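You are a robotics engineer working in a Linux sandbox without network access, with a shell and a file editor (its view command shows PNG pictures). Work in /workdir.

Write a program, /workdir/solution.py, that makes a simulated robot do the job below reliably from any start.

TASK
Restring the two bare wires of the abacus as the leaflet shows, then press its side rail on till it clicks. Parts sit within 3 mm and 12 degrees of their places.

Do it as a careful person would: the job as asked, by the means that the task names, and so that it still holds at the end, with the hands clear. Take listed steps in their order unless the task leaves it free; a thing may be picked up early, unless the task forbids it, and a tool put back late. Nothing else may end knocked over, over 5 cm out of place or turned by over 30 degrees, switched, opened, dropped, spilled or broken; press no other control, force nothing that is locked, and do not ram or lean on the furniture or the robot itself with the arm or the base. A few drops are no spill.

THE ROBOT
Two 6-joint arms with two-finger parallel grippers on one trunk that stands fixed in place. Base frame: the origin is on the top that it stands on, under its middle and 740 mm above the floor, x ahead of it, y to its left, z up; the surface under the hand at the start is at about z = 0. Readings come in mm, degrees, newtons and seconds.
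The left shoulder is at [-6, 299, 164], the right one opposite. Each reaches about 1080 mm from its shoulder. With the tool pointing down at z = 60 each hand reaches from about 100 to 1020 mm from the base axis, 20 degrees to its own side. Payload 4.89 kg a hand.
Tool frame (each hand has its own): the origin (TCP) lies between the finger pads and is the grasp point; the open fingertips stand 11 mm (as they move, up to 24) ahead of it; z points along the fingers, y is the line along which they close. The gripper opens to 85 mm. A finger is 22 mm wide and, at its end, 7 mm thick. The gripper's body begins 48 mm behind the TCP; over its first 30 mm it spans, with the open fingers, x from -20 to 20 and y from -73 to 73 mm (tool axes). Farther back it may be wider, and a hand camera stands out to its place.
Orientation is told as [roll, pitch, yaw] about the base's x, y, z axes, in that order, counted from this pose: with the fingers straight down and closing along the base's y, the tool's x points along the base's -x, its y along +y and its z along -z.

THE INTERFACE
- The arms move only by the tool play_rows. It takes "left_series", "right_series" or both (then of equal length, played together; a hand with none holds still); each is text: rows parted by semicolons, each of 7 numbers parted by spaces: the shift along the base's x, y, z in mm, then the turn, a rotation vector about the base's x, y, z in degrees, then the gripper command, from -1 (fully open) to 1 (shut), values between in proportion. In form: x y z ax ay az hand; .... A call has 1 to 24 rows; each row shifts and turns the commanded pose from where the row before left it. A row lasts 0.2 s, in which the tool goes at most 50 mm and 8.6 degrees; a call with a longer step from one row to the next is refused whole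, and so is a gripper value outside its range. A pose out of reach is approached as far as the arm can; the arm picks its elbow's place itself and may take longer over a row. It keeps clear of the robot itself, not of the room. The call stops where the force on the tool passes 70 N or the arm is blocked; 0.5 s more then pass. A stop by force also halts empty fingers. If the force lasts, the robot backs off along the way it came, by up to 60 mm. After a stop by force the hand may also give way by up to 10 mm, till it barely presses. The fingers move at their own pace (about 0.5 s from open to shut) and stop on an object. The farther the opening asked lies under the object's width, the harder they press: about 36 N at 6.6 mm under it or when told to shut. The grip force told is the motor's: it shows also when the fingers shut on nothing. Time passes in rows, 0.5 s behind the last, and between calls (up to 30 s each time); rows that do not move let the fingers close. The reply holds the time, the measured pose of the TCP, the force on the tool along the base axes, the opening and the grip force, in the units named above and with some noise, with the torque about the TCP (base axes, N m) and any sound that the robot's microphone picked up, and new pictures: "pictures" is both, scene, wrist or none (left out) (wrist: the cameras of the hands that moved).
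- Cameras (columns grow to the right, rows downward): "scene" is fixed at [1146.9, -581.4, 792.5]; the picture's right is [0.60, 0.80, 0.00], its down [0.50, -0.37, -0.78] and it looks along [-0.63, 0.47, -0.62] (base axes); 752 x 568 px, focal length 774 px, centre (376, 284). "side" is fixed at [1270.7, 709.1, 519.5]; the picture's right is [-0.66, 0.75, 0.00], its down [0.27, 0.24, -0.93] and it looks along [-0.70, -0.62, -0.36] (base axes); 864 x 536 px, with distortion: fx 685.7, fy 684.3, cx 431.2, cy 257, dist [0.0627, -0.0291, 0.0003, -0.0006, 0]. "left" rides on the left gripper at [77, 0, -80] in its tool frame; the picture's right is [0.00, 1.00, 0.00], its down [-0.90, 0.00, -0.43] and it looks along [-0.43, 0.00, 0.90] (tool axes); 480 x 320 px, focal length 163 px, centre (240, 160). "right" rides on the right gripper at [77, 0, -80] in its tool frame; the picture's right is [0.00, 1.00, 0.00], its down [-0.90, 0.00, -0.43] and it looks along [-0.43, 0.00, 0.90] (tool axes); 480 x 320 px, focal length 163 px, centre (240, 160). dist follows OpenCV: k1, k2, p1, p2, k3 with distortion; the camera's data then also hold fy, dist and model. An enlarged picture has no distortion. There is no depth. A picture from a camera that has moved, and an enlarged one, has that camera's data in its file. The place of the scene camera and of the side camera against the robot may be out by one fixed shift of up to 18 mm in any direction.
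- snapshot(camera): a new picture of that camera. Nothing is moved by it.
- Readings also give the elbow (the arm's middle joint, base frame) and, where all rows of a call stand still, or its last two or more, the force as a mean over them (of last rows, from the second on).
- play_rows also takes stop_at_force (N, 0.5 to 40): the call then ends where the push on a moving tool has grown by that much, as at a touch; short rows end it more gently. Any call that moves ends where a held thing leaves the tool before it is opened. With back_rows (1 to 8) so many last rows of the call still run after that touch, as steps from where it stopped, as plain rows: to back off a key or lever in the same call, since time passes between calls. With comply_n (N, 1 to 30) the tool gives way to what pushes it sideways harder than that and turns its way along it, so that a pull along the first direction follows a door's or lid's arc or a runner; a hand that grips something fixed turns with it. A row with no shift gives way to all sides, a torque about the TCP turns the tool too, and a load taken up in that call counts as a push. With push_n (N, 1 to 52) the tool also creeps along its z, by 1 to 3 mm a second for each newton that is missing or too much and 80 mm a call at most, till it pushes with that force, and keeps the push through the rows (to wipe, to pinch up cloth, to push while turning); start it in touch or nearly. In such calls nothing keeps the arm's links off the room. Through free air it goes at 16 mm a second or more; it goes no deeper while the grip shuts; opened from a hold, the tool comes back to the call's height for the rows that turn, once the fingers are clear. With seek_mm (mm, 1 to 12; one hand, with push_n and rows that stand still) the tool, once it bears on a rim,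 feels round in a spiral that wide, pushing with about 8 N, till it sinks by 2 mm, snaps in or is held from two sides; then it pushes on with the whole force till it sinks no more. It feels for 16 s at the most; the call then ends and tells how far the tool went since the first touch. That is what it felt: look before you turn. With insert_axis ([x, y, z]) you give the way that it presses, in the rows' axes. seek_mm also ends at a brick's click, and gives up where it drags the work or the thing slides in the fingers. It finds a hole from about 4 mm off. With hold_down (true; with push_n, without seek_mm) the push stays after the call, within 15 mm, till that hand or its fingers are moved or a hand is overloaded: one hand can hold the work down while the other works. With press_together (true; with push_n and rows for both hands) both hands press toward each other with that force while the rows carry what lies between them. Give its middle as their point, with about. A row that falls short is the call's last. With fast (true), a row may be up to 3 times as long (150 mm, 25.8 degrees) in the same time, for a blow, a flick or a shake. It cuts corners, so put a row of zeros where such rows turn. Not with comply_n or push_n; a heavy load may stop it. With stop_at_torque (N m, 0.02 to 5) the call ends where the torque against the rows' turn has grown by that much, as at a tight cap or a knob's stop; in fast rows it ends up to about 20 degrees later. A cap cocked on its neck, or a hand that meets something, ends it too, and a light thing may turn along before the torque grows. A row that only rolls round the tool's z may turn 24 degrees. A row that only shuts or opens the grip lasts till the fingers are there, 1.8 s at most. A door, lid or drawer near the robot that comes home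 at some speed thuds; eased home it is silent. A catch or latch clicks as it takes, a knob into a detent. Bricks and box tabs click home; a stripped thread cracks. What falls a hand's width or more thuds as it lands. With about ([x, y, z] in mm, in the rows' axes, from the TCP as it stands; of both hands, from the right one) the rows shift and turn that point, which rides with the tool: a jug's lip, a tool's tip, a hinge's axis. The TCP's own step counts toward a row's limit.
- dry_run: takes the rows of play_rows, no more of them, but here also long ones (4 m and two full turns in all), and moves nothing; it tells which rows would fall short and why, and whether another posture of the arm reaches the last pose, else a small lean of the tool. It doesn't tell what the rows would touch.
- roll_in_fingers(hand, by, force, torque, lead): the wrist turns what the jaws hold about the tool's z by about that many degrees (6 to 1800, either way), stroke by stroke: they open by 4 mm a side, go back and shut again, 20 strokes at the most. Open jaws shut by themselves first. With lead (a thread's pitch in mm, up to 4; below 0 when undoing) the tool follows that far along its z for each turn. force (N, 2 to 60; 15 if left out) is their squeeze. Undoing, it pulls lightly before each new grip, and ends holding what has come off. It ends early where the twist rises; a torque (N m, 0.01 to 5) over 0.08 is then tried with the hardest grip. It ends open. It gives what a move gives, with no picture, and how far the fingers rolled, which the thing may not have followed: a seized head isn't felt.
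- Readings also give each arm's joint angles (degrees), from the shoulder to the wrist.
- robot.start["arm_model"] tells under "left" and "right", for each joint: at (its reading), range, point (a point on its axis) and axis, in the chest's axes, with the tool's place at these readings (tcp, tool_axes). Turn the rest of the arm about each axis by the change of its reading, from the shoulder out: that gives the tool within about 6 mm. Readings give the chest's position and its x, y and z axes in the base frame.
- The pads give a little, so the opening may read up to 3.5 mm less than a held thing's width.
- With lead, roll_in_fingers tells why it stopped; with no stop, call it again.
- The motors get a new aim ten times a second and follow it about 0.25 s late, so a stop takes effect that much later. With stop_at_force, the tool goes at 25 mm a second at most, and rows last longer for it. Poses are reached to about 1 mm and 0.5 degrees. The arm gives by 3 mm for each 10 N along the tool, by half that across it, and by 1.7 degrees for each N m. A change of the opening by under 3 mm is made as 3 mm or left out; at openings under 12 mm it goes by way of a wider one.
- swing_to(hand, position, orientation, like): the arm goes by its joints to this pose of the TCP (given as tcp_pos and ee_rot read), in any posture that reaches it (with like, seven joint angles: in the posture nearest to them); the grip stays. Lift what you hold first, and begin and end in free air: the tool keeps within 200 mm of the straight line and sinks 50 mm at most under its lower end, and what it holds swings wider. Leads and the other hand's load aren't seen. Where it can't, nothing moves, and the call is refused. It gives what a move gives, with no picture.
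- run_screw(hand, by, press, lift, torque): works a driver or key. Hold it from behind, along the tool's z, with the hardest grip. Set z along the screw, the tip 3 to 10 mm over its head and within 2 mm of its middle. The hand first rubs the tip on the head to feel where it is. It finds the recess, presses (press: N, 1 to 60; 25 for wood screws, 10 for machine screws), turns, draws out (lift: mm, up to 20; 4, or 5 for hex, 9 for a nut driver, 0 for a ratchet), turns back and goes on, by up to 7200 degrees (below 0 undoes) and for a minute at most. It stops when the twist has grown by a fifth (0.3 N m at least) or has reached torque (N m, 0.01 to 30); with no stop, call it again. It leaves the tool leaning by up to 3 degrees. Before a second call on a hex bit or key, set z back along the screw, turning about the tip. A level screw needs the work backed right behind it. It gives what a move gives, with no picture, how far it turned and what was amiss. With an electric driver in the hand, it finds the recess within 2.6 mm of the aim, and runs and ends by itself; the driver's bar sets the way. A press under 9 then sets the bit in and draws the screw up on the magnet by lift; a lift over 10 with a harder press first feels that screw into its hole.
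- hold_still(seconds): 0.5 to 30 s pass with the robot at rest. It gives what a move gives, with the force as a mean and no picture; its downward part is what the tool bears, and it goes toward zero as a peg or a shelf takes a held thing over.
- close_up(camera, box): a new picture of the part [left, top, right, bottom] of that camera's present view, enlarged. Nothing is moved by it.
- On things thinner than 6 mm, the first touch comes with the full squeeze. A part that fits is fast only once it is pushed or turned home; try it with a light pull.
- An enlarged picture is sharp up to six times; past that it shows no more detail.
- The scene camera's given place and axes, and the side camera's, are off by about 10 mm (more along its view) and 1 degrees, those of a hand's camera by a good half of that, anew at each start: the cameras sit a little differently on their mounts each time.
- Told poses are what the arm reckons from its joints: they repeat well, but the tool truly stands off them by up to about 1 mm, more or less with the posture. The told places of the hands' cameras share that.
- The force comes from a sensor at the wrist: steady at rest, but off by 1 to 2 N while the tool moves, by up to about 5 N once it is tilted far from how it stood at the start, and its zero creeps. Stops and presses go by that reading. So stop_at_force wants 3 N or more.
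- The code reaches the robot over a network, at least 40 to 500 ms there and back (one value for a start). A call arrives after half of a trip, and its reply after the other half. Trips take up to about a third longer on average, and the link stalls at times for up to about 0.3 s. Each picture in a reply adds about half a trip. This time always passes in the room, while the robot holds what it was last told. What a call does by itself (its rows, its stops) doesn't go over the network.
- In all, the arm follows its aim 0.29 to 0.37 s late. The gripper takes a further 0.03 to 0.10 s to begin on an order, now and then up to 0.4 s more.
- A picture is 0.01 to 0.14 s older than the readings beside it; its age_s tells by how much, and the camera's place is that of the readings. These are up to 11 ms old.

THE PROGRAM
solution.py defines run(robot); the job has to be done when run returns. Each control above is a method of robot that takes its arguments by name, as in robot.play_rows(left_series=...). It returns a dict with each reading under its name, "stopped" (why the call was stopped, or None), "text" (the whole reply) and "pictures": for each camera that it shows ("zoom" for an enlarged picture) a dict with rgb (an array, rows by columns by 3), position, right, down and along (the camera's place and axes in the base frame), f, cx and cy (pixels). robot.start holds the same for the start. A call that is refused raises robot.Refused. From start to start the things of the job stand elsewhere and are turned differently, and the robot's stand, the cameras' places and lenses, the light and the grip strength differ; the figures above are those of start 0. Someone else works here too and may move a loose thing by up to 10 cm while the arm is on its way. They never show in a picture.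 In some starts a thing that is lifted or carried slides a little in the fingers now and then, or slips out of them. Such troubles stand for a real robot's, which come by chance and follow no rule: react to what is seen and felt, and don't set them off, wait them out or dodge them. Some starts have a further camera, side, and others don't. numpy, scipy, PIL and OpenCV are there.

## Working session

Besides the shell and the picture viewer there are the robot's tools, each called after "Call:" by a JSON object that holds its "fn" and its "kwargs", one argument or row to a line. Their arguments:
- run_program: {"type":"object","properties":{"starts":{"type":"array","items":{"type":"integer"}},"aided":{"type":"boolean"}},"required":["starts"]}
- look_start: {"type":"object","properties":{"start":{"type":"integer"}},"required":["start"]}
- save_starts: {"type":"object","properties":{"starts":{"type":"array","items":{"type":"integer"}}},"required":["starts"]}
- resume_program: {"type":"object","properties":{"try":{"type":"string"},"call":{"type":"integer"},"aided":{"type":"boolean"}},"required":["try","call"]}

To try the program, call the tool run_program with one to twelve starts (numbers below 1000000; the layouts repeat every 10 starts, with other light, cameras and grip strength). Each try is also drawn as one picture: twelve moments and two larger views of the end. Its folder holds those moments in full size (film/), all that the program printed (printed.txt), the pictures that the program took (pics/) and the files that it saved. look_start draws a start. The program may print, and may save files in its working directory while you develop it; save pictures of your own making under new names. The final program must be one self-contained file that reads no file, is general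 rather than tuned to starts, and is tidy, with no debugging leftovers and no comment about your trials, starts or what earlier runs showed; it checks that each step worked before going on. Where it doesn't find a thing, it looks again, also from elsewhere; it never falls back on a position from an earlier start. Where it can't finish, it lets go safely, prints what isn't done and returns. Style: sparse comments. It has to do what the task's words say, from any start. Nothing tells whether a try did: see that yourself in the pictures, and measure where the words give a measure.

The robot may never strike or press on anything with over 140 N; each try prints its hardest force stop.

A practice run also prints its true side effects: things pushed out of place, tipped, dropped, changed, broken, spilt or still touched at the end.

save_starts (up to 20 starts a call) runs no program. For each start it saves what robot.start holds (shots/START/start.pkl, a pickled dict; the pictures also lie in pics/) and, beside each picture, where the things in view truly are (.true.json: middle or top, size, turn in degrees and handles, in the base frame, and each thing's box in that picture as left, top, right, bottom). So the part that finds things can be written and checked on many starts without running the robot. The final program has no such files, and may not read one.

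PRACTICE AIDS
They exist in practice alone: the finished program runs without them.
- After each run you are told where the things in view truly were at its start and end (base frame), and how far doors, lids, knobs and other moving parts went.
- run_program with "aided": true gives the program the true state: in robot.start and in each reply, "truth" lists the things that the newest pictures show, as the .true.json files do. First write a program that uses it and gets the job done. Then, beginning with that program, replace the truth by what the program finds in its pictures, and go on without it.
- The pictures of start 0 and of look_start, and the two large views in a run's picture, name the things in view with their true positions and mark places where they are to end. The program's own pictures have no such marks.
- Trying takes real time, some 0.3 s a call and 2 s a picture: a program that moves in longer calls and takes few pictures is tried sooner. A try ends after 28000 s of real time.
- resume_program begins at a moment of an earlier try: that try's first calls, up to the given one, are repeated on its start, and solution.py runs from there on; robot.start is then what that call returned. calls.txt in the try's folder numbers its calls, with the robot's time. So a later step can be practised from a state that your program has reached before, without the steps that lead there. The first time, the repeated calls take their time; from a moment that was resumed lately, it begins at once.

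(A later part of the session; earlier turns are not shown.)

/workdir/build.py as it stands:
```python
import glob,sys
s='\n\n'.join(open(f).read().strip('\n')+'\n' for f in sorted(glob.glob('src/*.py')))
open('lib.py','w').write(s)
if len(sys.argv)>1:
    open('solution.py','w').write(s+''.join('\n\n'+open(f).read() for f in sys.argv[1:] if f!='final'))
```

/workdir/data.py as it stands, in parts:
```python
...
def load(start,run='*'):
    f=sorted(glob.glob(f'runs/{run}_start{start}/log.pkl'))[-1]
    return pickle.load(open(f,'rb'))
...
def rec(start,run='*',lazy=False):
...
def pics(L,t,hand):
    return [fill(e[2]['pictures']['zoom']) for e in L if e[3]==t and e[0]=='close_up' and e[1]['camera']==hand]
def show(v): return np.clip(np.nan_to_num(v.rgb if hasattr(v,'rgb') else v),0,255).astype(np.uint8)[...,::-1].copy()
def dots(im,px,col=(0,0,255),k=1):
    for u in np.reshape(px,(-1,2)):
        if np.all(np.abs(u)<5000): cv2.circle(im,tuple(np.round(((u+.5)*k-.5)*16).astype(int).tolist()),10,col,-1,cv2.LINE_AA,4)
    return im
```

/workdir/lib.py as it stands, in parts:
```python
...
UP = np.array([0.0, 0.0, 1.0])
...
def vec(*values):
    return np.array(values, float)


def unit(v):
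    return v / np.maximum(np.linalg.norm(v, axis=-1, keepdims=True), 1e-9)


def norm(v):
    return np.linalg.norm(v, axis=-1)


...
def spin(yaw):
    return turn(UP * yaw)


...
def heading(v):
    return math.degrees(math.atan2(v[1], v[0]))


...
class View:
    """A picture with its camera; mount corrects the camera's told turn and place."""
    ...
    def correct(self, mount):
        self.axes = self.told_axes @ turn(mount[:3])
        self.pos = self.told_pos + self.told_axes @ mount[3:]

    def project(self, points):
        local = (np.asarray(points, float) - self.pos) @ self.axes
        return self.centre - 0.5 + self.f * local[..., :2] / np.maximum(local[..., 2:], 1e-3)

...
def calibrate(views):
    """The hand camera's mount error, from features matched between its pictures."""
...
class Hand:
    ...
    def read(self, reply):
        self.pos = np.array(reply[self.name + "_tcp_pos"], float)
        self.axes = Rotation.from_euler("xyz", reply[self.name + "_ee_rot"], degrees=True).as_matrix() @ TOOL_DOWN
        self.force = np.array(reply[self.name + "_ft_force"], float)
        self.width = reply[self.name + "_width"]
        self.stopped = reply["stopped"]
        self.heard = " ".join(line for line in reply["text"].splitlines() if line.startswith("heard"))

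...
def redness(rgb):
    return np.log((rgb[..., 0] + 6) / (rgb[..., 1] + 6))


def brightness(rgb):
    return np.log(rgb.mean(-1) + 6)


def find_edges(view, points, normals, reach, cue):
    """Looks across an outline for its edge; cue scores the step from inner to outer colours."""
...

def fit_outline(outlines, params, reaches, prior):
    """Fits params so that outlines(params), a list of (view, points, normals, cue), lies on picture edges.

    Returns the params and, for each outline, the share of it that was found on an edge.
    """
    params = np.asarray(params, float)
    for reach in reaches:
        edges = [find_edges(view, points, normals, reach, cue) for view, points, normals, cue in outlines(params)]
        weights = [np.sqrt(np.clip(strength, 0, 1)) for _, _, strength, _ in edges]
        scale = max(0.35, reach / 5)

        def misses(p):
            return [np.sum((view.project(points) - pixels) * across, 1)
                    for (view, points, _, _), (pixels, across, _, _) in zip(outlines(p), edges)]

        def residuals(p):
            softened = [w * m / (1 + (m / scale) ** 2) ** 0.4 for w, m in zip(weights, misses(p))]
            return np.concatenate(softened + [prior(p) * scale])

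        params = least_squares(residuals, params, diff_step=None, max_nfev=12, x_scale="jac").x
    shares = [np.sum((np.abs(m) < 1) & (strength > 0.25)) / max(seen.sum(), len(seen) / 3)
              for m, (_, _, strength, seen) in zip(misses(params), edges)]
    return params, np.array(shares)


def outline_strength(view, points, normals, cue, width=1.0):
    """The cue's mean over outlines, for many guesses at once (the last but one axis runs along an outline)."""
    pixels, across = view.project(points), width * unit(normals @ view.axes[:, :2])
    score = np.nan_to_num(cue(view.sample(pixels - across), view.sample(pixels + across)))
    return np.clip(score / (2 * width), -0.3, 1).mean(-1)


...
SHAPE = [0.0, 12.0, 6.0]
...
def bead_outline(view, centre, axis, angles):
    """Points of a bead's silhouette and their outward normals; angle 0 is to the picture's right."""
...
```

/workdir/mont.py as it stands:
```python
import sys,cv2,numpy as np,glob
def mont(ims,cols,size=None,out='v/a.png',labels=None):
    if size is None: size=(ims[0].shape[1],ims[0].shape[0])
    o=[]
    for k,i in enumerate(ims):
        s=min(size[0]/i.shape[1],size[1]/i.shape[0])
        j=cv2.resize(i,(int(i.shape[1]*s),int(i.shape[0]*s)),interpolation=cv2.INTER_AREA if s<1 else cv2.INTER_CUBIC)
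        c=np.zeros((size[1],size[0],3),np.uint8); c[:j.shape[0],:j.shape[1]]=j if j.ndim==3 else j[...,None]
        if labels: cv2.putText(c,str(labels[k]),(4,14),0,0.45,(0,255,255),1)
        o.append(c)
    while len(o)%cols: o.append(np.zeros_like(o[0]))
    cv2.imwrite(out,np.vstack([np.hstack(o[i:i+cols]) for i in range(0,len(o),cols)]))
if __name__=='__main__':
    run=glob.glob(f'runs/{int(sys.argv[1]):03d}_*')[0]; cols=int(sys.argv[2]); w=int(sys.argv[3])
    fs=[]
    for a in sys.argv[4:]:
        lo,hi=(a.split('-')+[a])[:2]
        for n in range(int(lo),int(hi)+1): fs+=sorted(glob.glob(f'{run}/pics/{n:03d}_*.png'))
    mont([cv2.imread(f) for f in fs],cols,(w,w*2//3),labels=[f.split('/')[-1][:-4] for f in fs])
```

View /workdir/v/a.png

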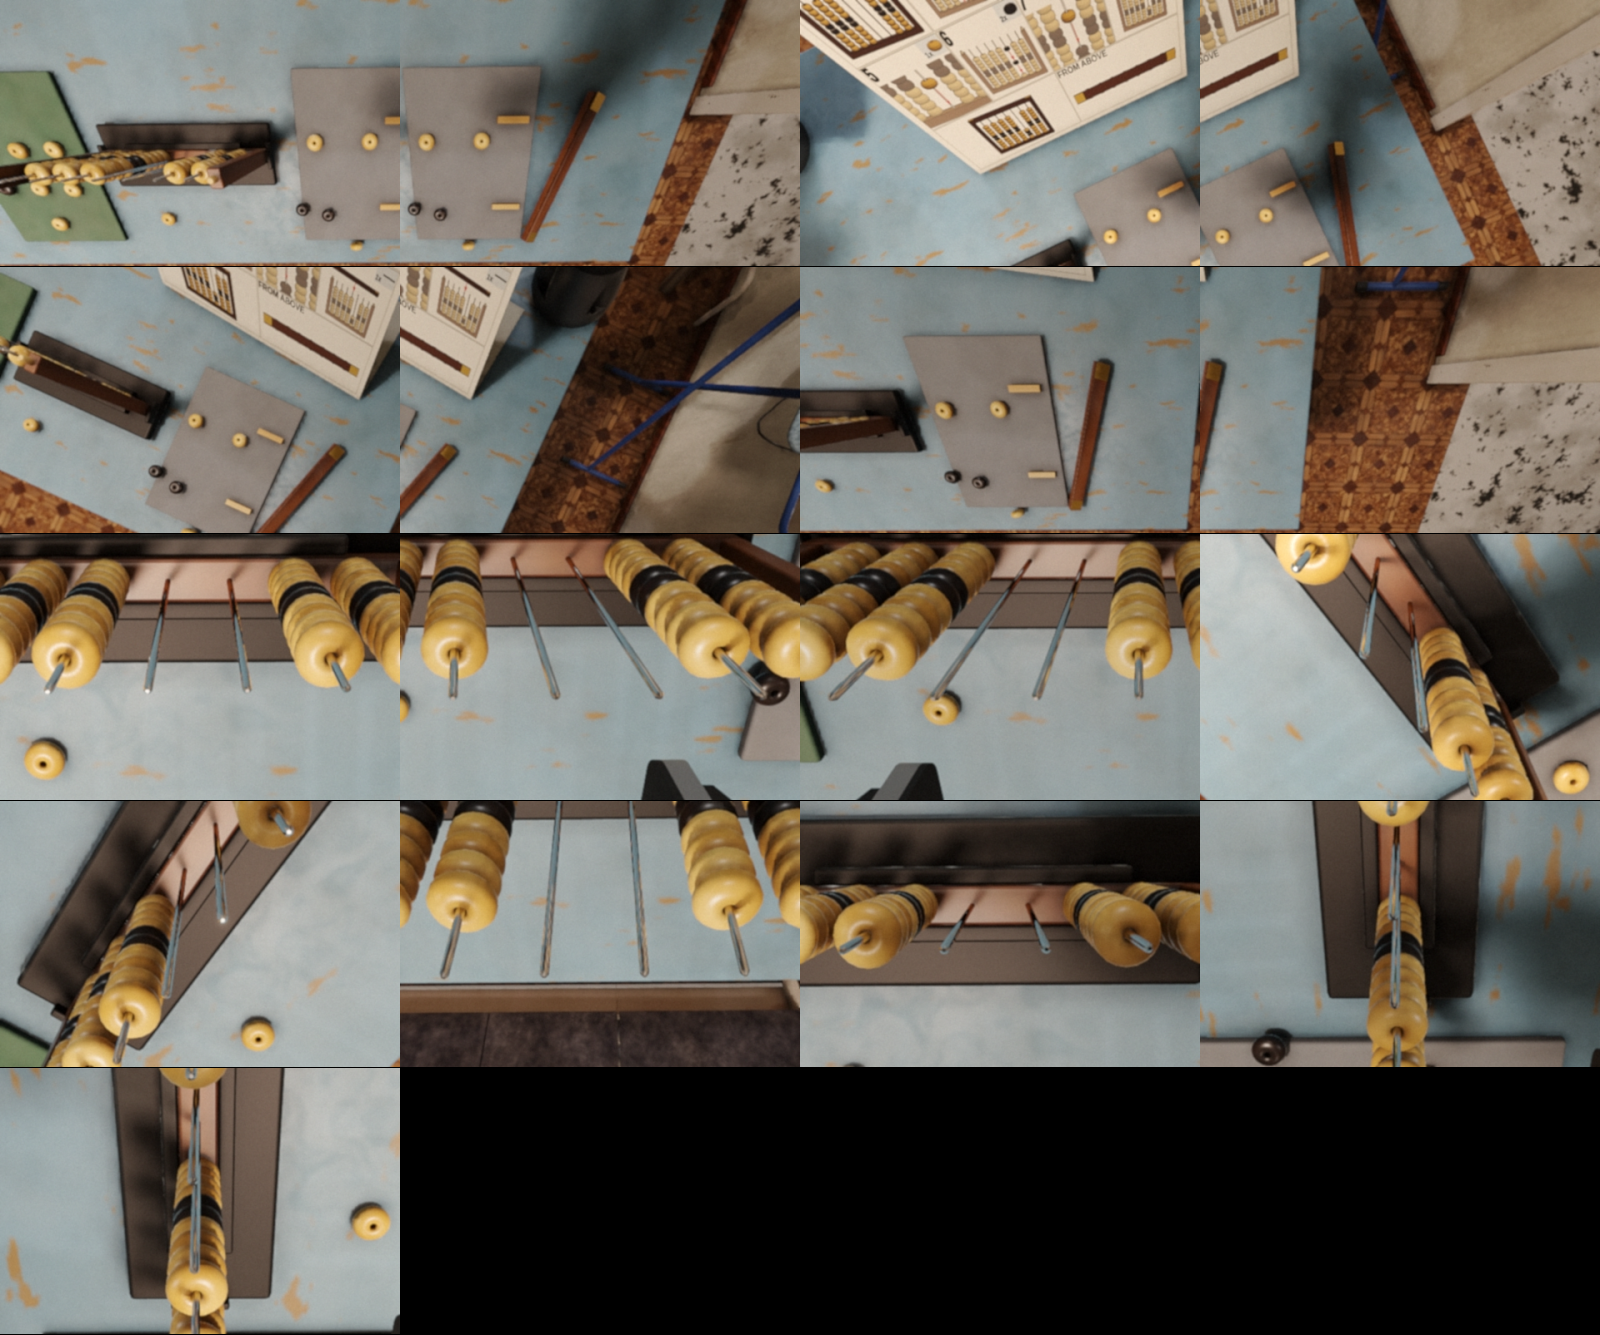

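View /workdir/v/b.png

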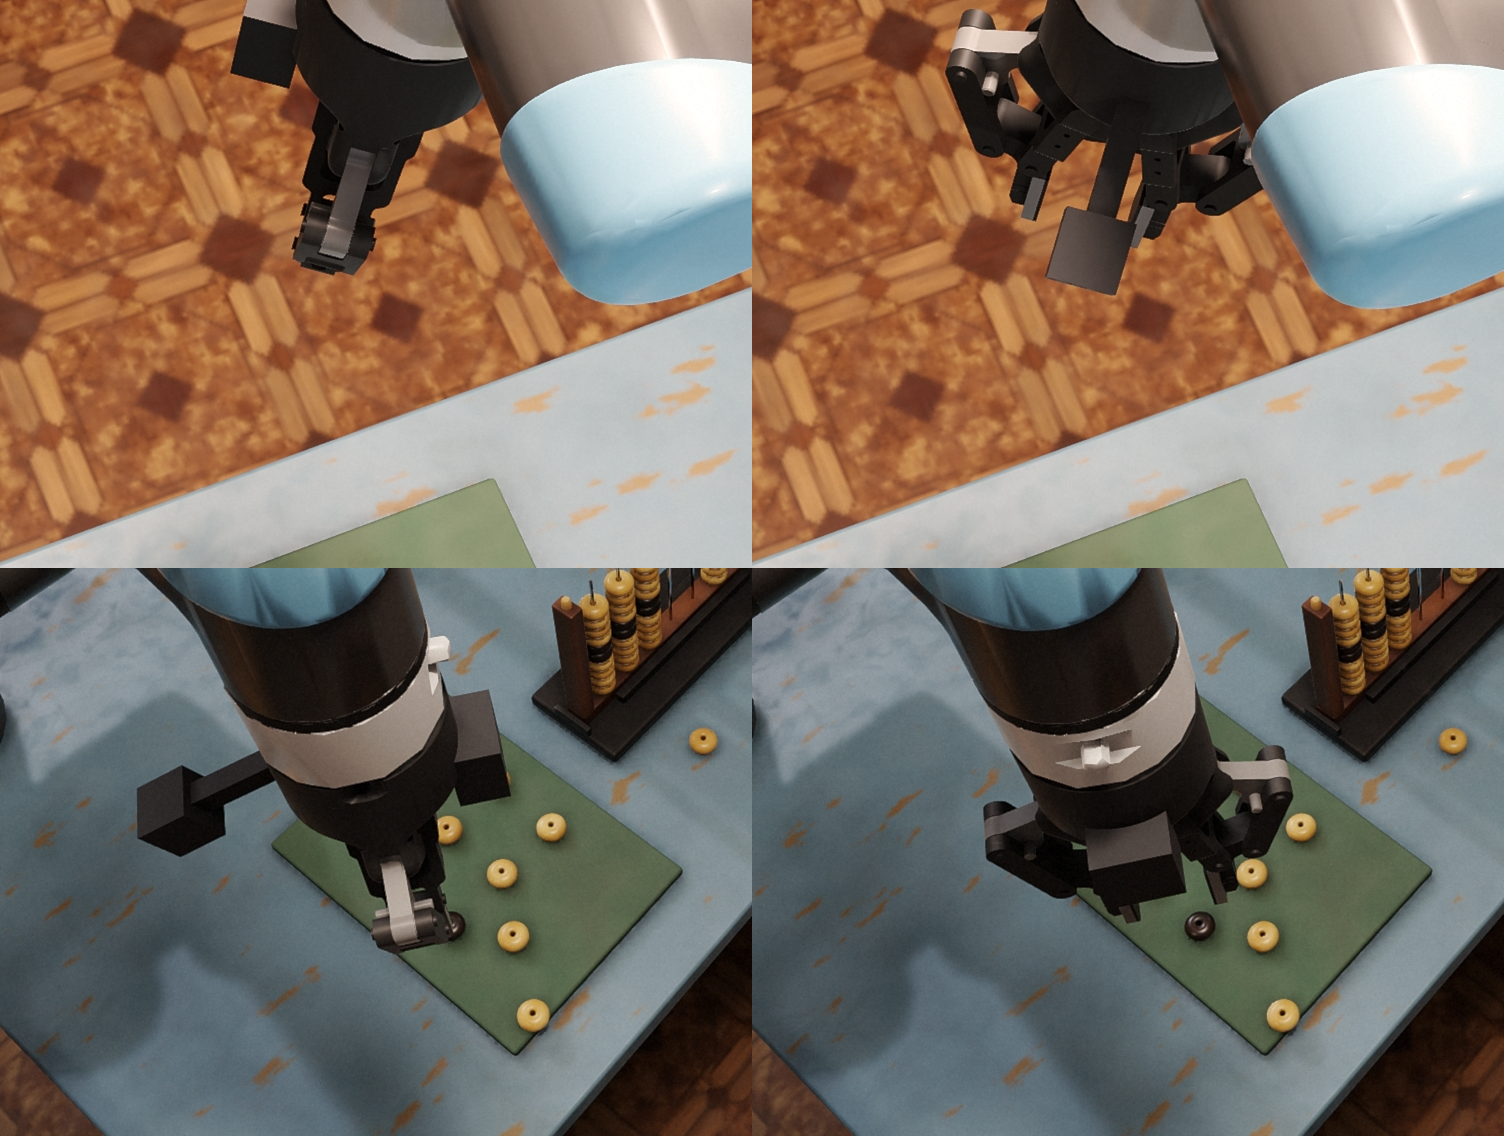

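```bash
cd /workdir
cat > t_fine.py <<'EOF'
from data import *
from lib import *
import lib,time
lib.SHAPE[:]=[5,12.25,6]
def wire_cue(i,o): return (o[...,2]-i[...,2])/10
def outl(v,fr,tipz=179.5,topz=144,offs=None):
    R=spin(fr[2]); out=[]
    P=[];N=[]
    for j,k in enumerate((0,1,2,5,6)):
        c=vec(fr[0],fr[1],topz)+R@vec(30*(k-3),0,0)
        if offs is not None: c=c+vec(*offs[2*j:2*j+2],0)
        d=v.project(c+UP)-v.project(c); a=heading(d)
        p,n=bead_outline(v,c,UP,a+np.r_[-105:-14:7.5,15:106:7.5]); P.append(p);N.append(n)
    out.append((v,np.concatenate(P),np.concatenate(N),light_bead_cue))
    P=[];N=[];TP=[];TN=[]
    for k in range(7):
        c=vec(fr[0],fr[1],0)+R@vec(30*(k-3),0,0)
        side=unit(np.cross(UP,c-v.pos))
        z=np.arange(162,177.1,2.5)[:,None]
        for s in (-1,1): P.append(c+z*UP+s*1.5*side); N.append(np.tile(s*side,(len(z),1)))
        sight=unit(c+UP*tipz-v.pos); up=unit(UP-sight*(sight@UP))
        a=np.radians([-40,-20,0,20,40])[:,None]; n=np.cos(a)*up+np.sin(a)*side
        TP.append(c+UP*(tipz-1.5)+1.5*n); TN.append(n)
    out.append((v,np.concatenate(P),np.concatenate(N),wire_cue))
    out.append((v,np.concatenate(TP),np.concatenate(TN),wire_cue))
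    return out
if __name__=='__main__':
  M={}
  for s in range(30,40):
    L=rec(s,'009'); fy=[t for t in L[0][2]['truth'] if 'frame' in t['name']][0]['centre'][1]
    for h in ('left','right'):
        t=time.time(); m0,n=calibrate([View(p) for p in pics(L,'survey',h)]); t1=time.time()-t
        vs=[View(p) for p in pics(L,'wires',h)]
        def out(p,sel=slice(0,1)):
            for v in vs: v.correct(p[:6])
            return [o for v in vs for o in outl(v,p[6:9],p[9],p[10])[sel]]
        p0=np.r_[m0,505,fy,90,179.5,144]; w=np.r_[[1]*3,[.2]*3,.05,.05,.1,.1,.1]
        t=time.time()
        p,sh=fit_outline(out,p0,(14,6,2),lambda p:(p-p0)*w)
        q,sh2=fit_outline(lambda p:out(p,slice(0,3)),p,(3,2),lambda p:(p-p0)*w)
        print(s,h[0],n,'%.1f %.1f'%(t1,time.time()-t),m0-q[:6],'| b',p-np.r_[q[:6],p0[6:]],'| w',q[6:]-p0[6:],sh2.reshape(-1,3).mean(0))
        M[s,h]=(m0,q)
  pickle.dump(M,open('mounts2.pkl','wb'))
EOF
python3 t_fine.py
```

```text
30 l 478 1.1 8.1 [-0.11  0.05  0.01 -0.02 -0.25 -4.48] | b [-0.01 -0.17  0.03  0.63  0.    0.12 -0.12  1.3  -0.12  0.    2.13] | w [-0.24  1.3  -0.07  0.63  2.18] [0.5  0.3  0.35]
30 r 803 0.9 8.7 [-0.05  0.26 -0.05 -0.13 -1.05 -4.9 ] | b [ 0.07  0.06  0.03 -0.21  0.38 -0.04  0.4   0.82 -0.07  0.    2.84] | w [ 0.24  0.8  -0.07  0.08  2.78] [0.52 0.32 0.23]
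31 l 568 1.0 8.4 [-0.01 -0.24 -0.06  0.18 -1.26 -4.2 ] | b [ 0.22 -0.03  0.03  0.27  0.8  -0.37  0.72  1.29  0.    0.    2.75] | w [ 0.69  1.01 -0.02 -0.53  2.46] [0.44 0.34 0.24]
31 r 757 0.8 8.6 [-0.38 -0.15  0.03  0.98 -2.99 -4.43] | b [ 0.05  0.02 -0.    0.02  0.21 -0.23  0.08  0.6   0.09  0.    3.27] | w [ 0.07  0.55  0.08 -0.45  3.12] [0.49 0.35 0.38]
32 l 980 1.2 8.7 [-0.3   0.05  0.01 -0.63 -1.43 -4.24] | b [ 0.02  0.1   0.07 -0.38  0.24 -0.21  0.25 -0.28  0.04  0.    2.51] | w [ 0.07 -0.29  0.12  0.66  2.4 ] [0.48 0.31 0.41]
32 r 328 1.3 8.9 [-0.33 -0.07  0.19 -0.26 -1.8  -3.34] | b [-0.02 -0.04  0.17  0.01  0.06 -0.47  0.32  0.43 -0.02  0.    3.57] | w [0.16 0.41 0.14 0.48 3.54] [0.48 0.39 0.42]
33 l 850 1.2 9.0 [-0.21 -0.07 -0.2   0.01 -1.77 -4.43] | b [ 0.02 -0.11 -0.03  0.36 -0.06  0.43  0.14 -0.52 -0.24  0.    1.5 ] | w [ 0.06 -0.53 -0.15  0.47  1.84] [0.44 0.24 0.31]
33 r 313 0.9 9.1 [ 0.07 -0.06 -0.16  0.05  0.64 -4.56] | b [ 0.03 -0.33 -0.25  1.26 -0.08  0.25  0.33  0.09 -0.05  0.    2.86] | w [ 0.18  0.01 -0.14 -0.04  3.38] [0.45 0.39 0.38]
34 l 630 1.4 8.8 [-0.07  0.2  -0.07 -0.3  -1.52 -4.42] | b [ 0.17 -0.16 -0.03  0.53  0.49  0.08  0.43  0.12 -0.07  0.    2.65] | w [ 0.35  0.18 -0.04 -0.58  2.88] [0.46 0.26 0.29]
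34 r 488 0.8 8.7 [-0.28 -0.09  0.24 -0.8  -1.89 -4.21] | b [ 0.06 -0.15  0.14  0.55  0.22  0.01  0.3   0.75  0.    0.    3.74] | w [0.12 0.63 0.23 0.27 4.  ] [0.44 0.37 0.42]
35 l 564 1.1 9.1 [ 0.1  -0.06 -0.19  0.31 -1.43 -4.18] | b [ 0.28 -0.22 -0.08  0.69  0.98  0.27 -0.55  1.03 -0.15  0.    2.67] | w [-0.68  1.04 -0.12 -0.84  2.74] [0.49 0.32 0.3 ]
35 r 1014 1.0 9.0 [-0.17 -0.02  0.09 -0.14 -1.16 -4.37] | b [ 0.28  0.03  0.2  -0.2   1.43 -0.55 -0.03  1.1  -0.05  0.    3.04] | w [-0.27  1.02  0.26 -1.34  2.25] [0.45 0.36 0.34]
36 l 1157 1.1 9.1 [-0.41  0.05  0.33 -0.26 -2.75 -3.36] | b [-0.15  0.26  0.21 -0.9  -0.4   0.26 -0.38  0.41  0.32  0.    2.16] | w [-0.69  0.34  0.51  0.97  2.48] [0.43 0.39 0.42]
36 r 377 1.0 9.0 [-0.45 -0.14 -0.27 -0.61 -2.34 -3.65] | b [ 0.   -0.01 -0.19  0.04 -0.12 -0.04 -0.15  0.64 -0.21  0.    3.27] | w [-0.25  0.62 -0.35  0.36  3.66] [0.49 0.39 0.39]
37 l 890 0.9 9.4 [-0.26  0.28  0.03 -1.14 -1.79 -4.51] | b [-0.06 -0.05 -0.1   0.07 -0.25  0.15 -0.09  1.08 -0.05  0.    2.18] | w [-0.21  1.13 -0.06  1.15  2.51] [0.47 0.37 0.38]
37 r 486 1.0 8.7 [ 0.03 -0.02  0.12  0.21  0.09 -4.34] | b [ 0.24 -0.04  0.02  0.08  0.91  0.07  0.22  0.8   0.12  0.    3.04] | w [ 0.06  0.88  0.16 -0.43  3.  ] [0.46 0.32 0.37]
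38 l 527 0.9 8.3 [-0.26  0.34 -0.11 -1.55 -1.74 -4.89] | b [ 0.07  0.28  0.05 -1.04  0.3   0.06 -0.2   1.41 -0.03  0.    2.47] | w [-0.36  1.43 -0.04  0.7   2.45] [0.46 0.31 0.34]
38 r 1057 0.8 8.3 [-0.14  0.1   0.17  0.19 -0.9  -4.44] | b [ 0.03 -0.06  0.01  0.19  0.31 -0.22 -0.23  1.07  0.32  0.    4.32] | w [-0.38  1.05  0.34  0.27  4.08] [0.43 0.34 0.38]
39 l 839 1.0 8.1 [-0.18 -0.12  0.04  0.6  -1.59 -4.08] | b [ 0.17 -0.13 -0.04  0.51  0.69 -0.29  1.23  1.13  0.23  0.    2.78] | w [ 1.11  1.14  0.16 -1.14  2.56] [0.5  0.37 0.45]
39 r 349 1.1 7.4 [-0.35 -0.37 -0.08  1.24 -2.37 -3.99] | b [-0.01 -0.23 -0.02  0.89 -0.24  0.08  0.73  0.73  0.07  0.    4.48] | w [0.69 0.66 0.07 1.23 4.96] [0.48 0.36 0.31]
```

```bash
cd /workdir && cat > t_v.py <<'EOF'
from t_fine import *
M=pickle.load(open('mounts2.pkl','rb'))
s,h=30,'left'; L=rec(s,'009'); m0,q=M[s,h]
ims=[]
for p in [pics(L,'wires',h)[i] for i in (0,1,3,5)]:
    v=View(p,q[:6]); im=cv2.resize(show(v),None,fx=1.6,fy=1.6,interpolation=cv2.INTER_CUBIC)
    for o in outl(v,q[6:9],q[9],q[10]): dots(im,v.project(o[1]),k=1.6)
    ims.append(im)
mont(ims,2)
EOF
python3 t_v.py
```

```text
(no output)
```

View /workdir/v/a.png

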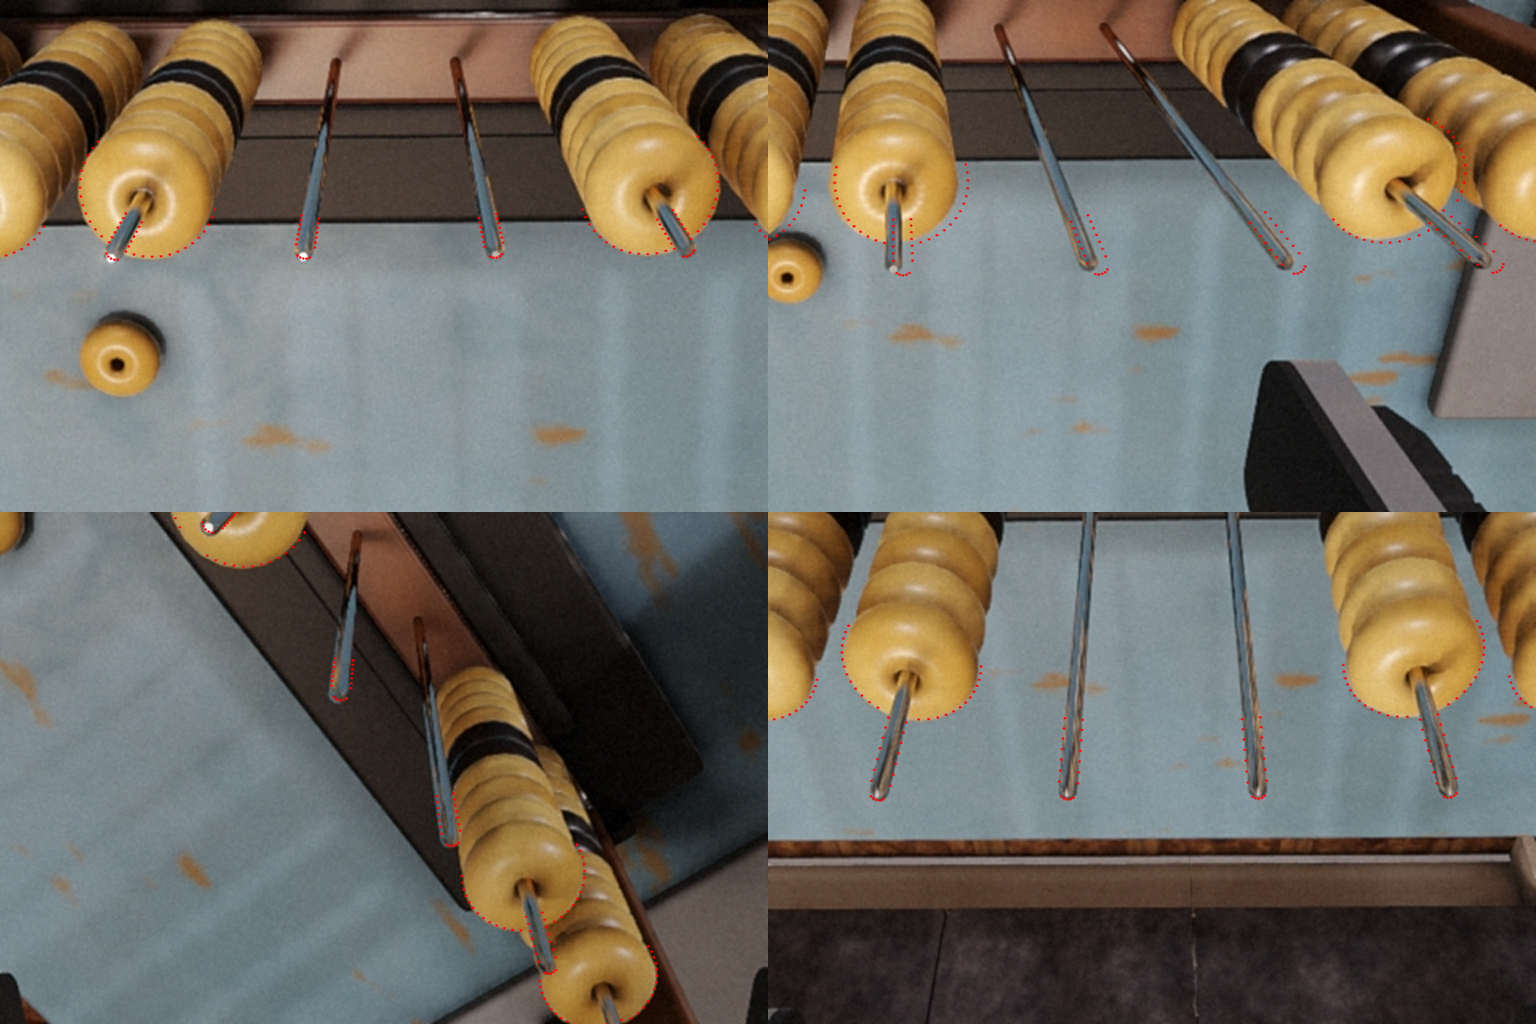

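```bash
cd /workdir && python3 - <<'EOF'
s=open('t_fine.py').read()
s=s.replace("def outl(v,fr,tipz=179.5,topz=144,offs=None):","def outl(v,fr,tipz=179.5,topz=144,pitch=29,rad=12,core=5,wr=1.5,offs=None):\n    lib.SHAPE[:]=[core,rad,6]").replace("30*(k-3)","pitch*(k-3)").replace("s*1.5*side","s*wr*side").replace("(tipz-1.5)+1.5*n","(tipz-wr)+wr*n")
s=s.replace("outl(v,p[6:9],p[9],p[10])","outl(v,p[6:9],*p[9:])").replace("179.5,144]; w=np.r_[[1]*3,[.2]*3,.05,.05,.1,.1,.1]","179.5,144,29,12,5,1.5]; w=np.r_[[1]*3,[.2]*3,.05,.05,.1,.1,.1,1,5,1,1]").replace("range(30,40)","range(30,34)")
s=s.replace("'| b',p-np.r_[q[:6],p0[6:]],'| w',q[6:]-p0[6:]","'| w',q[6:9]-p0[6:9],q[9:]")
open('t_fine.py','w').write(s)
EOF
python3 t_fine.py
```

```text
30 l 478 0.9 10.5 [-0.1   0.07 -0.06 -0.12  0.19 -0.18] | w [-0.35  0.83  0.01] [179.31 145.15  30.97  12.19   3.25   1.44] [0.88 0.55 0.53]
30 r 803 0.9 11.0 [ 0.11  0.22 -0.26 -0.14  0.06 -0.45] | w [ 0.16  0.32 -0.3 ] [179.58 145.57  31.02  12.21   3.44   1.45] [0.91 0.55 0.48]
31 l 568 0.9 11.4 [-0.13 -0.02 -0.18 -0.65 -0.72  0.76] | w [ 0.4   0.53 -0.22] [179.5  145.16  31.13  12.25   2.93   1.45] [0.82 0.55 0.49]
31 r 757 0.8 11.1 [-0.07 -0.07 -0.08  0.84 -1.08  0.53] | w [-0.12  0.2   0.04] [179.89 145.63  31.16  12.25   3.19   1.47] [0.92 0.57 0.66]
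32 l 980 1.1 11.0 [-0.14  0.03 -0.05 -0.64 -0.43 -0.27] | w [ 0.05 -0.72 -0.06] [179.17 145.2   30.93  12.18   3.42   1.43] [0.89 0.54 0.56]
32 r 328 1.1 11.1 [-0.03 -0.01  0.04 -0.18  0.06  0.46] | w [ 0.06 -0.09  0.03] [180.37 146.52  30.91  12.14   3.39   1.46] [0.9  0.59 0.56]
33 l 850 1.1 11.4 [ 0.09 -0.15 -0.05  0.11  0.18 -0.06] | w [-0.12 -0.99 -0.05] [178.47 144.58  31.05  12.18   2.89   1.43] [0.83 0.49 0.45]
33 r 313 0.8 11.3 [ 0.29 -0.02  0.13 -0.33  2.27 -0.33] | w [ 0.13 -0.44  0.12] [180.13 146.39  30.98  12.17   2.8    1.44] [0.85 0.59 0.51]
```

```bash
cd /workdir
python3 - <<'EOF'
s=open('src/20_edges.py').read()
a=s.index('def fit_outline'); b=s.index('def outline_strength')
s=s[:a]+'''def fit_outline(outlines, guess, spread, reaches, start=None):
    """Fits params so that outlines(params), a list of (view, points, normals, cue), lies on picture edges.

    Returns the params and, for each outline, the share of it that was found on an edge.
    """
    guess, spread = np.asarray(guess, float), np.asarray(spread, float)
    params = guess if start is None else start

    def misses(p):
        return [np.sum((view.project(points) - edge[0]) * edge[1], 1)
                for (view, points, _, _), edge in zip(outlines(p), edges)]

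    for reach in reaches:
        edges = [find_edges(view, points, normals, reach, cue) for view, points, normals, cue in outlines(params)]
        trust = np.minimum(np.concatenate([edge[2] for edge in edges]), 1)
        miss = np.concatenate(misses(params))
        slopes = np.column_stack([(np.concatenate(misses(params + nudge)) - miss) / 0.02
                                  for nudge in 0.02 * np.eye(len(params))])
        change = np.zeros(len(params))
        for scale in np.geomspace(reach, max(0.5, reach / 5), 10):
            weights = trust / (1 + ((miss + slopes @ change) / scale) ** 2) ** 1.5 / (2 + reach)
            change = np.linalg.solve(slopes.T * weights @ slopes + np.diag(spread ** -2),
                                     (guess - params) / spread ** 2 - slopes.T @ (weights * miss))
        params = params + change
    shares = [np.sum((np.abs(miss) < 1.2) & (strength > 0.2)) / max(seen.sum(), len(seen) / 3)
              for miss, (_, _, strength, seen) in zip(misses(params), edges)]
    return params, np.array(shares)


'''+s[b:]
open('src/20_edges.py','w').write(s)
EOF
cat > src/30_beads.py <<'EOF'
BEAD_RADIUS, BEAD_HALF, BEAD_CORE = 12.2, 6.0, 3.2


def light_bead_cue(inner, outer):
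    step = inner - outer
    return (step[..., 0] - step[..., 2]) / 12


def dark_bead_cue(inner, outer):
    return (brightness(outer) - brightness(inner) + 3 * (redness(inner) - redness(outer))) / 0.25


BEAD_CUES = {"light": light_bead_cue, "dark": dark_bead_cue}


def ring_around(view, centres, angles):
    """Directions square to the line of sight to each centre; angle 0 is upward in the room."""
    sight = unit(np.reshape(centres, (-1, 1, 3)) - view.pos)
    side = unit(np.cross(sight, UP + 0.01 * view.axes[:, 1]))
    angles = np.radians(angles)[:, None]
    return np.cos(angles) * np.cross(side, sight) + np.sin(angles) * side, sight


def bead_outline(view, centres, axis, angles):
    """Points on the silhouettes of beads, and their outward normals."""
    ring, sight = ring_around(view, centres, angles)
    centres = np.reshape(centres, (-1, 1, 3))
    normals, bulge = ring, BEAD_RADIUS - BEAD_CORE
    for _ in range(2):
        rise = (normals @ axis)[..., None]
        flat = normals - rise * axis
        extent = np.hypot(bulge * norm(flat)[..., None], BEAD_HALF * rise)
        rim = BEAD_CORE * unit(flat) + (bulge ** 2 * flat + BEAD_HALF ** 2 * rise * axis) / extent
        sine = (np.sum(rim * normals, -1) / norm(centres - view.pos))[..., None]
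        normals = ring * np.sqrt(1 - sine ** 2) - sine * sight
    return (centres + rim).reshape(-1, 3), normals.reshape(-1, 3)
EOF
cat > src/35_frame.py <<'EOF'
WIRE_PITCH, WIRE_RADIUS, WIRE_TOP = 31.0, 1.45, 179.7
FULL_WIRES = (-3, -2, -1, 2, 3)
TOP_BEAD = 145.5
FREE_ARC = np.r_[-100:-19:8, 20:101:8]


def place(pose, points):
    """Base coordinates of points given in the axes of a thing that stands at pose (x, y, yaw)."""
    return np.asarray(points, float) @ spin(pose[2]).T + [pose[0], pose[1], 0]


def on_wires(frame, wires, z):
    return place(frame, [(WIRE_PITCH * wire, 0, z) for wire in wires])


def wire_cue(inner, outer):
    return (outer[..., 2] - inner[..., 2]) / 12


def stack_outline(view, frame):
    return (view, *bead_outline(view, on_wires(frame, FULL_WIRES, TOP_BEAD), UP, FREE_ARC), light_bead_cue)


def wire_outline(view, frame, wires):
    """The sides and the tips of the wires' upper ends."""
    tips = on_wires(frame, wires, WIRE_TOP - WIRE_RADIUS)
    normals, _ = ring_around(view, tips, np.r_[[-90] * 8, [90] * 8, -40:41:16])
    drop = np.r_[2:18:2, 2:18:2, [0] * 6][:, None]
    points = tips[:, None] - drop * UP + WIRE_RADIUS * normals
    return view, points.reshape(-1, 3), normals.reshape(-1, 3), wire_cue
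EOF
python3 build.py; cat > t_fine.py <<'EOF'
from data import *
from lib import *
import lib,time
M={}
for s in range(30,40):
    L=rec(s,'009'); fy=[t for t in L[0][2]['truth'] if 'frame' in t['name']][0]['centre'][1]
    for h in ('left','right'):
        m0,n=calibrate([View(p) for p in pics(L,'survey',h)])
        vs=[View(p) for p in pics(L,'wires',h)]
        def out(p,vs=vs):
            lib.TOP_BEAD=p[9]; lib.WIRE_PITCH=p[10]
            for v in vs: v.correct(p[:6])
            return [stack_outline(v,p[6:9]) for v in vs]
        p0=np.r_[m0,505,fy,90,145.5,31]; w=np.r_[[.3]*3,[1.5]*3,5,5,3,2,.5]
        t=time.time()
        q,sh=fit_outline(out,p0,w,(14,8,4,2,2)); t=time.time()-t
        out(q); D=[]
        for v in vs[:3]:
            for k in (0,1):
                d,shw=fit_outline(lambda d:[wire_outline(v,q[6:9]+[*d,0],[k])],[0,0],[2,2],(4,2,2)); D.append([*d,*shw])
        print(s,h[0],'%.1f'%t,m0-q[:6],q[6:]-p0[6:],sh.mean().round(2),np.mean(D,0),np.std(D,0))
        M[s,h]=(m0,q)
pickle.dump(M,open('mounts2.pkl','wb'))
EOF
python3 t_fine.py
```

```text
30 l 0.2 [-0.08  0.05 -0.02 -0.03  0.24 -0.16] [-0.3   0.79  0.03 -0.42  0.01] 0.91 [-0.11 -0.09  0.84] [0.25 0.08 0.19]
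30 r 0.1 [ 0.11  0.16 -0.19  0.04  0.11 -0.49] [ 0.2   0.31 -0.21 -0.02  0.04] 0.91 [-0.41  0.16  0.92] [0.36 0.25 0.17]
31 l 0.2 [-0.05 -0.08 -0.08 -0.51 -0.49  0.27] [ 0.56  0.63 -0.1  -0.4   0.11] 0.9 [-0.22 -0.1   0.98] [0.31 0.22 0.05]
31 r 0.1 [-0.02 -0.02 -0.05  0.61 -0.81  0.24] [-0.13  0.21  0.07  0.04  0.14] 0.93 [-0.03  0.09  0.96] [0.1  0.09 0.06]
32 l 0.2 [-0.11  0.01 -0.01 -0.62 -0.32 -0.13] [ 0.11 -0.75 -0.   -0.35 -0.03] 0.92 [-0.2   0.04  0.92] [0.17 0.11 0.06]
32 r 0.2 [-0.01 -0.01  0.05 -0.12  0.01  0.42] [ 0.2  -0.18  0.04  0.91 -0.08] 0.95 [-0.14  0.07  0.94] [0.55 0.22 0.06]
33 l 0.2 [ 0.06 -0.08 -0.01 -0.21  0.08 -0.11] [-0.05 -0.96 -0.03 -1.07  0.07] 0.91 [-0.36 -0.08  0.92] [0.4  0.19 0.08]
33 r 0.2 [ 0.17  0.01  0.1  -0.42  1.87 -0.32] [ 0.23 -0.48  0.12  0.63  0.  ] 0.92 [0.11 0.04 0.92] [0.24 0.15 0.12]
34 l 0.2 [-0.03  0.05 -0.05  0.2  -0.59 -0.38] [ 0.22 -0.35  0.06  0.07  0.  ] 0.88 [-0.16  0.19  0.95] [0.24 0.09 0.07]
34 r 0.2 [-0.03 -0.04  0.1  -0.78 -0.06  0.6 ] [0.11 0.04 0.07 0.68 0.1 ] 0.94 [-0.09  0.09  0.97] [0.4  0.13 0.04]
35 l 0.2 [ 0.1  -0.07 -0.04  0.34 -0.76  0.24] [-0.61  0.5   0.03  0.18  0.02] 0.93 [-0.2  -0.08  0.94] [0.2  0.1  0.06]
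35 r 0.2 [-0.14  0.   -0.02  0.06 -0.77 -0.36] [-0.19  0.48  0.02  0.22 -0.03] 0.94 [-0.04  0.09  0.97] [0.52 0.19 0.04]
36 l 0.2 [ 0.05  0.04  0.08 -0.22 -0.38  0.39] [-0.62 -0.12  0.12 -0.78 -0.  ] 0.92 [-0.44  0.13  0.95] [0.13 0.26 0.07]
36 r 0.2 [-0.05 -0.12  0.14 -0.55  0.08  0.29] [-0.23 -0.06  0.11  0.48  0.02] 0.95 [0.04 0.04 0.98] [0.37 0.14 0.05]
37 l 0.2 [-0.03  0.05  0.05  0.05 -0.47 -0.76] [-0.16  0.49  0.02 -0.27 -0.02] 0.87 [-0.31 -0.03  0.95] [0.16 0.12 0.05]
37 r 0.2 [-0.03 -0.02  0.11  0.29  0.29  0.46] [0.02 0.24 0.22 0.54 0.07] 0.91 [-0.17  0.2   0.97] [0.45 0.17 0.04]
38 l 0.1 [-0.03  0.08 -0.02 -0.66 -0.3  -0.02] [-0.39  0.74 -0.02 -0.61  0.17] 0.91 [-0.35  0.07  0.92] [0.25 0.2  0.07]
38 r 0.2 [-0.13  0.    0.03  0.49 -0.65 -0.23] [-0.41  0.61  0.14  1.73  0.  ] 0.88 [-0.04  0.21  0.82] [0.56 0.31 0.18]
39 l 0.2 [-0.02  0.02  0.1  -0.1  -0.39 -0.02] [ 1.08  0.65  0.2  -0.05 -0.04] 0.94 [-0.1   0.05  0.95] [0.16 0.08 0.07]
39 r 0.2 [-0.02 -0.1   0.    0.03 -0.14  0.39] [0.59 0.21 0.08 1.45 0.12] 0.93 [0.04 0.16 0.94] [0.59 0.21 0.06]
```

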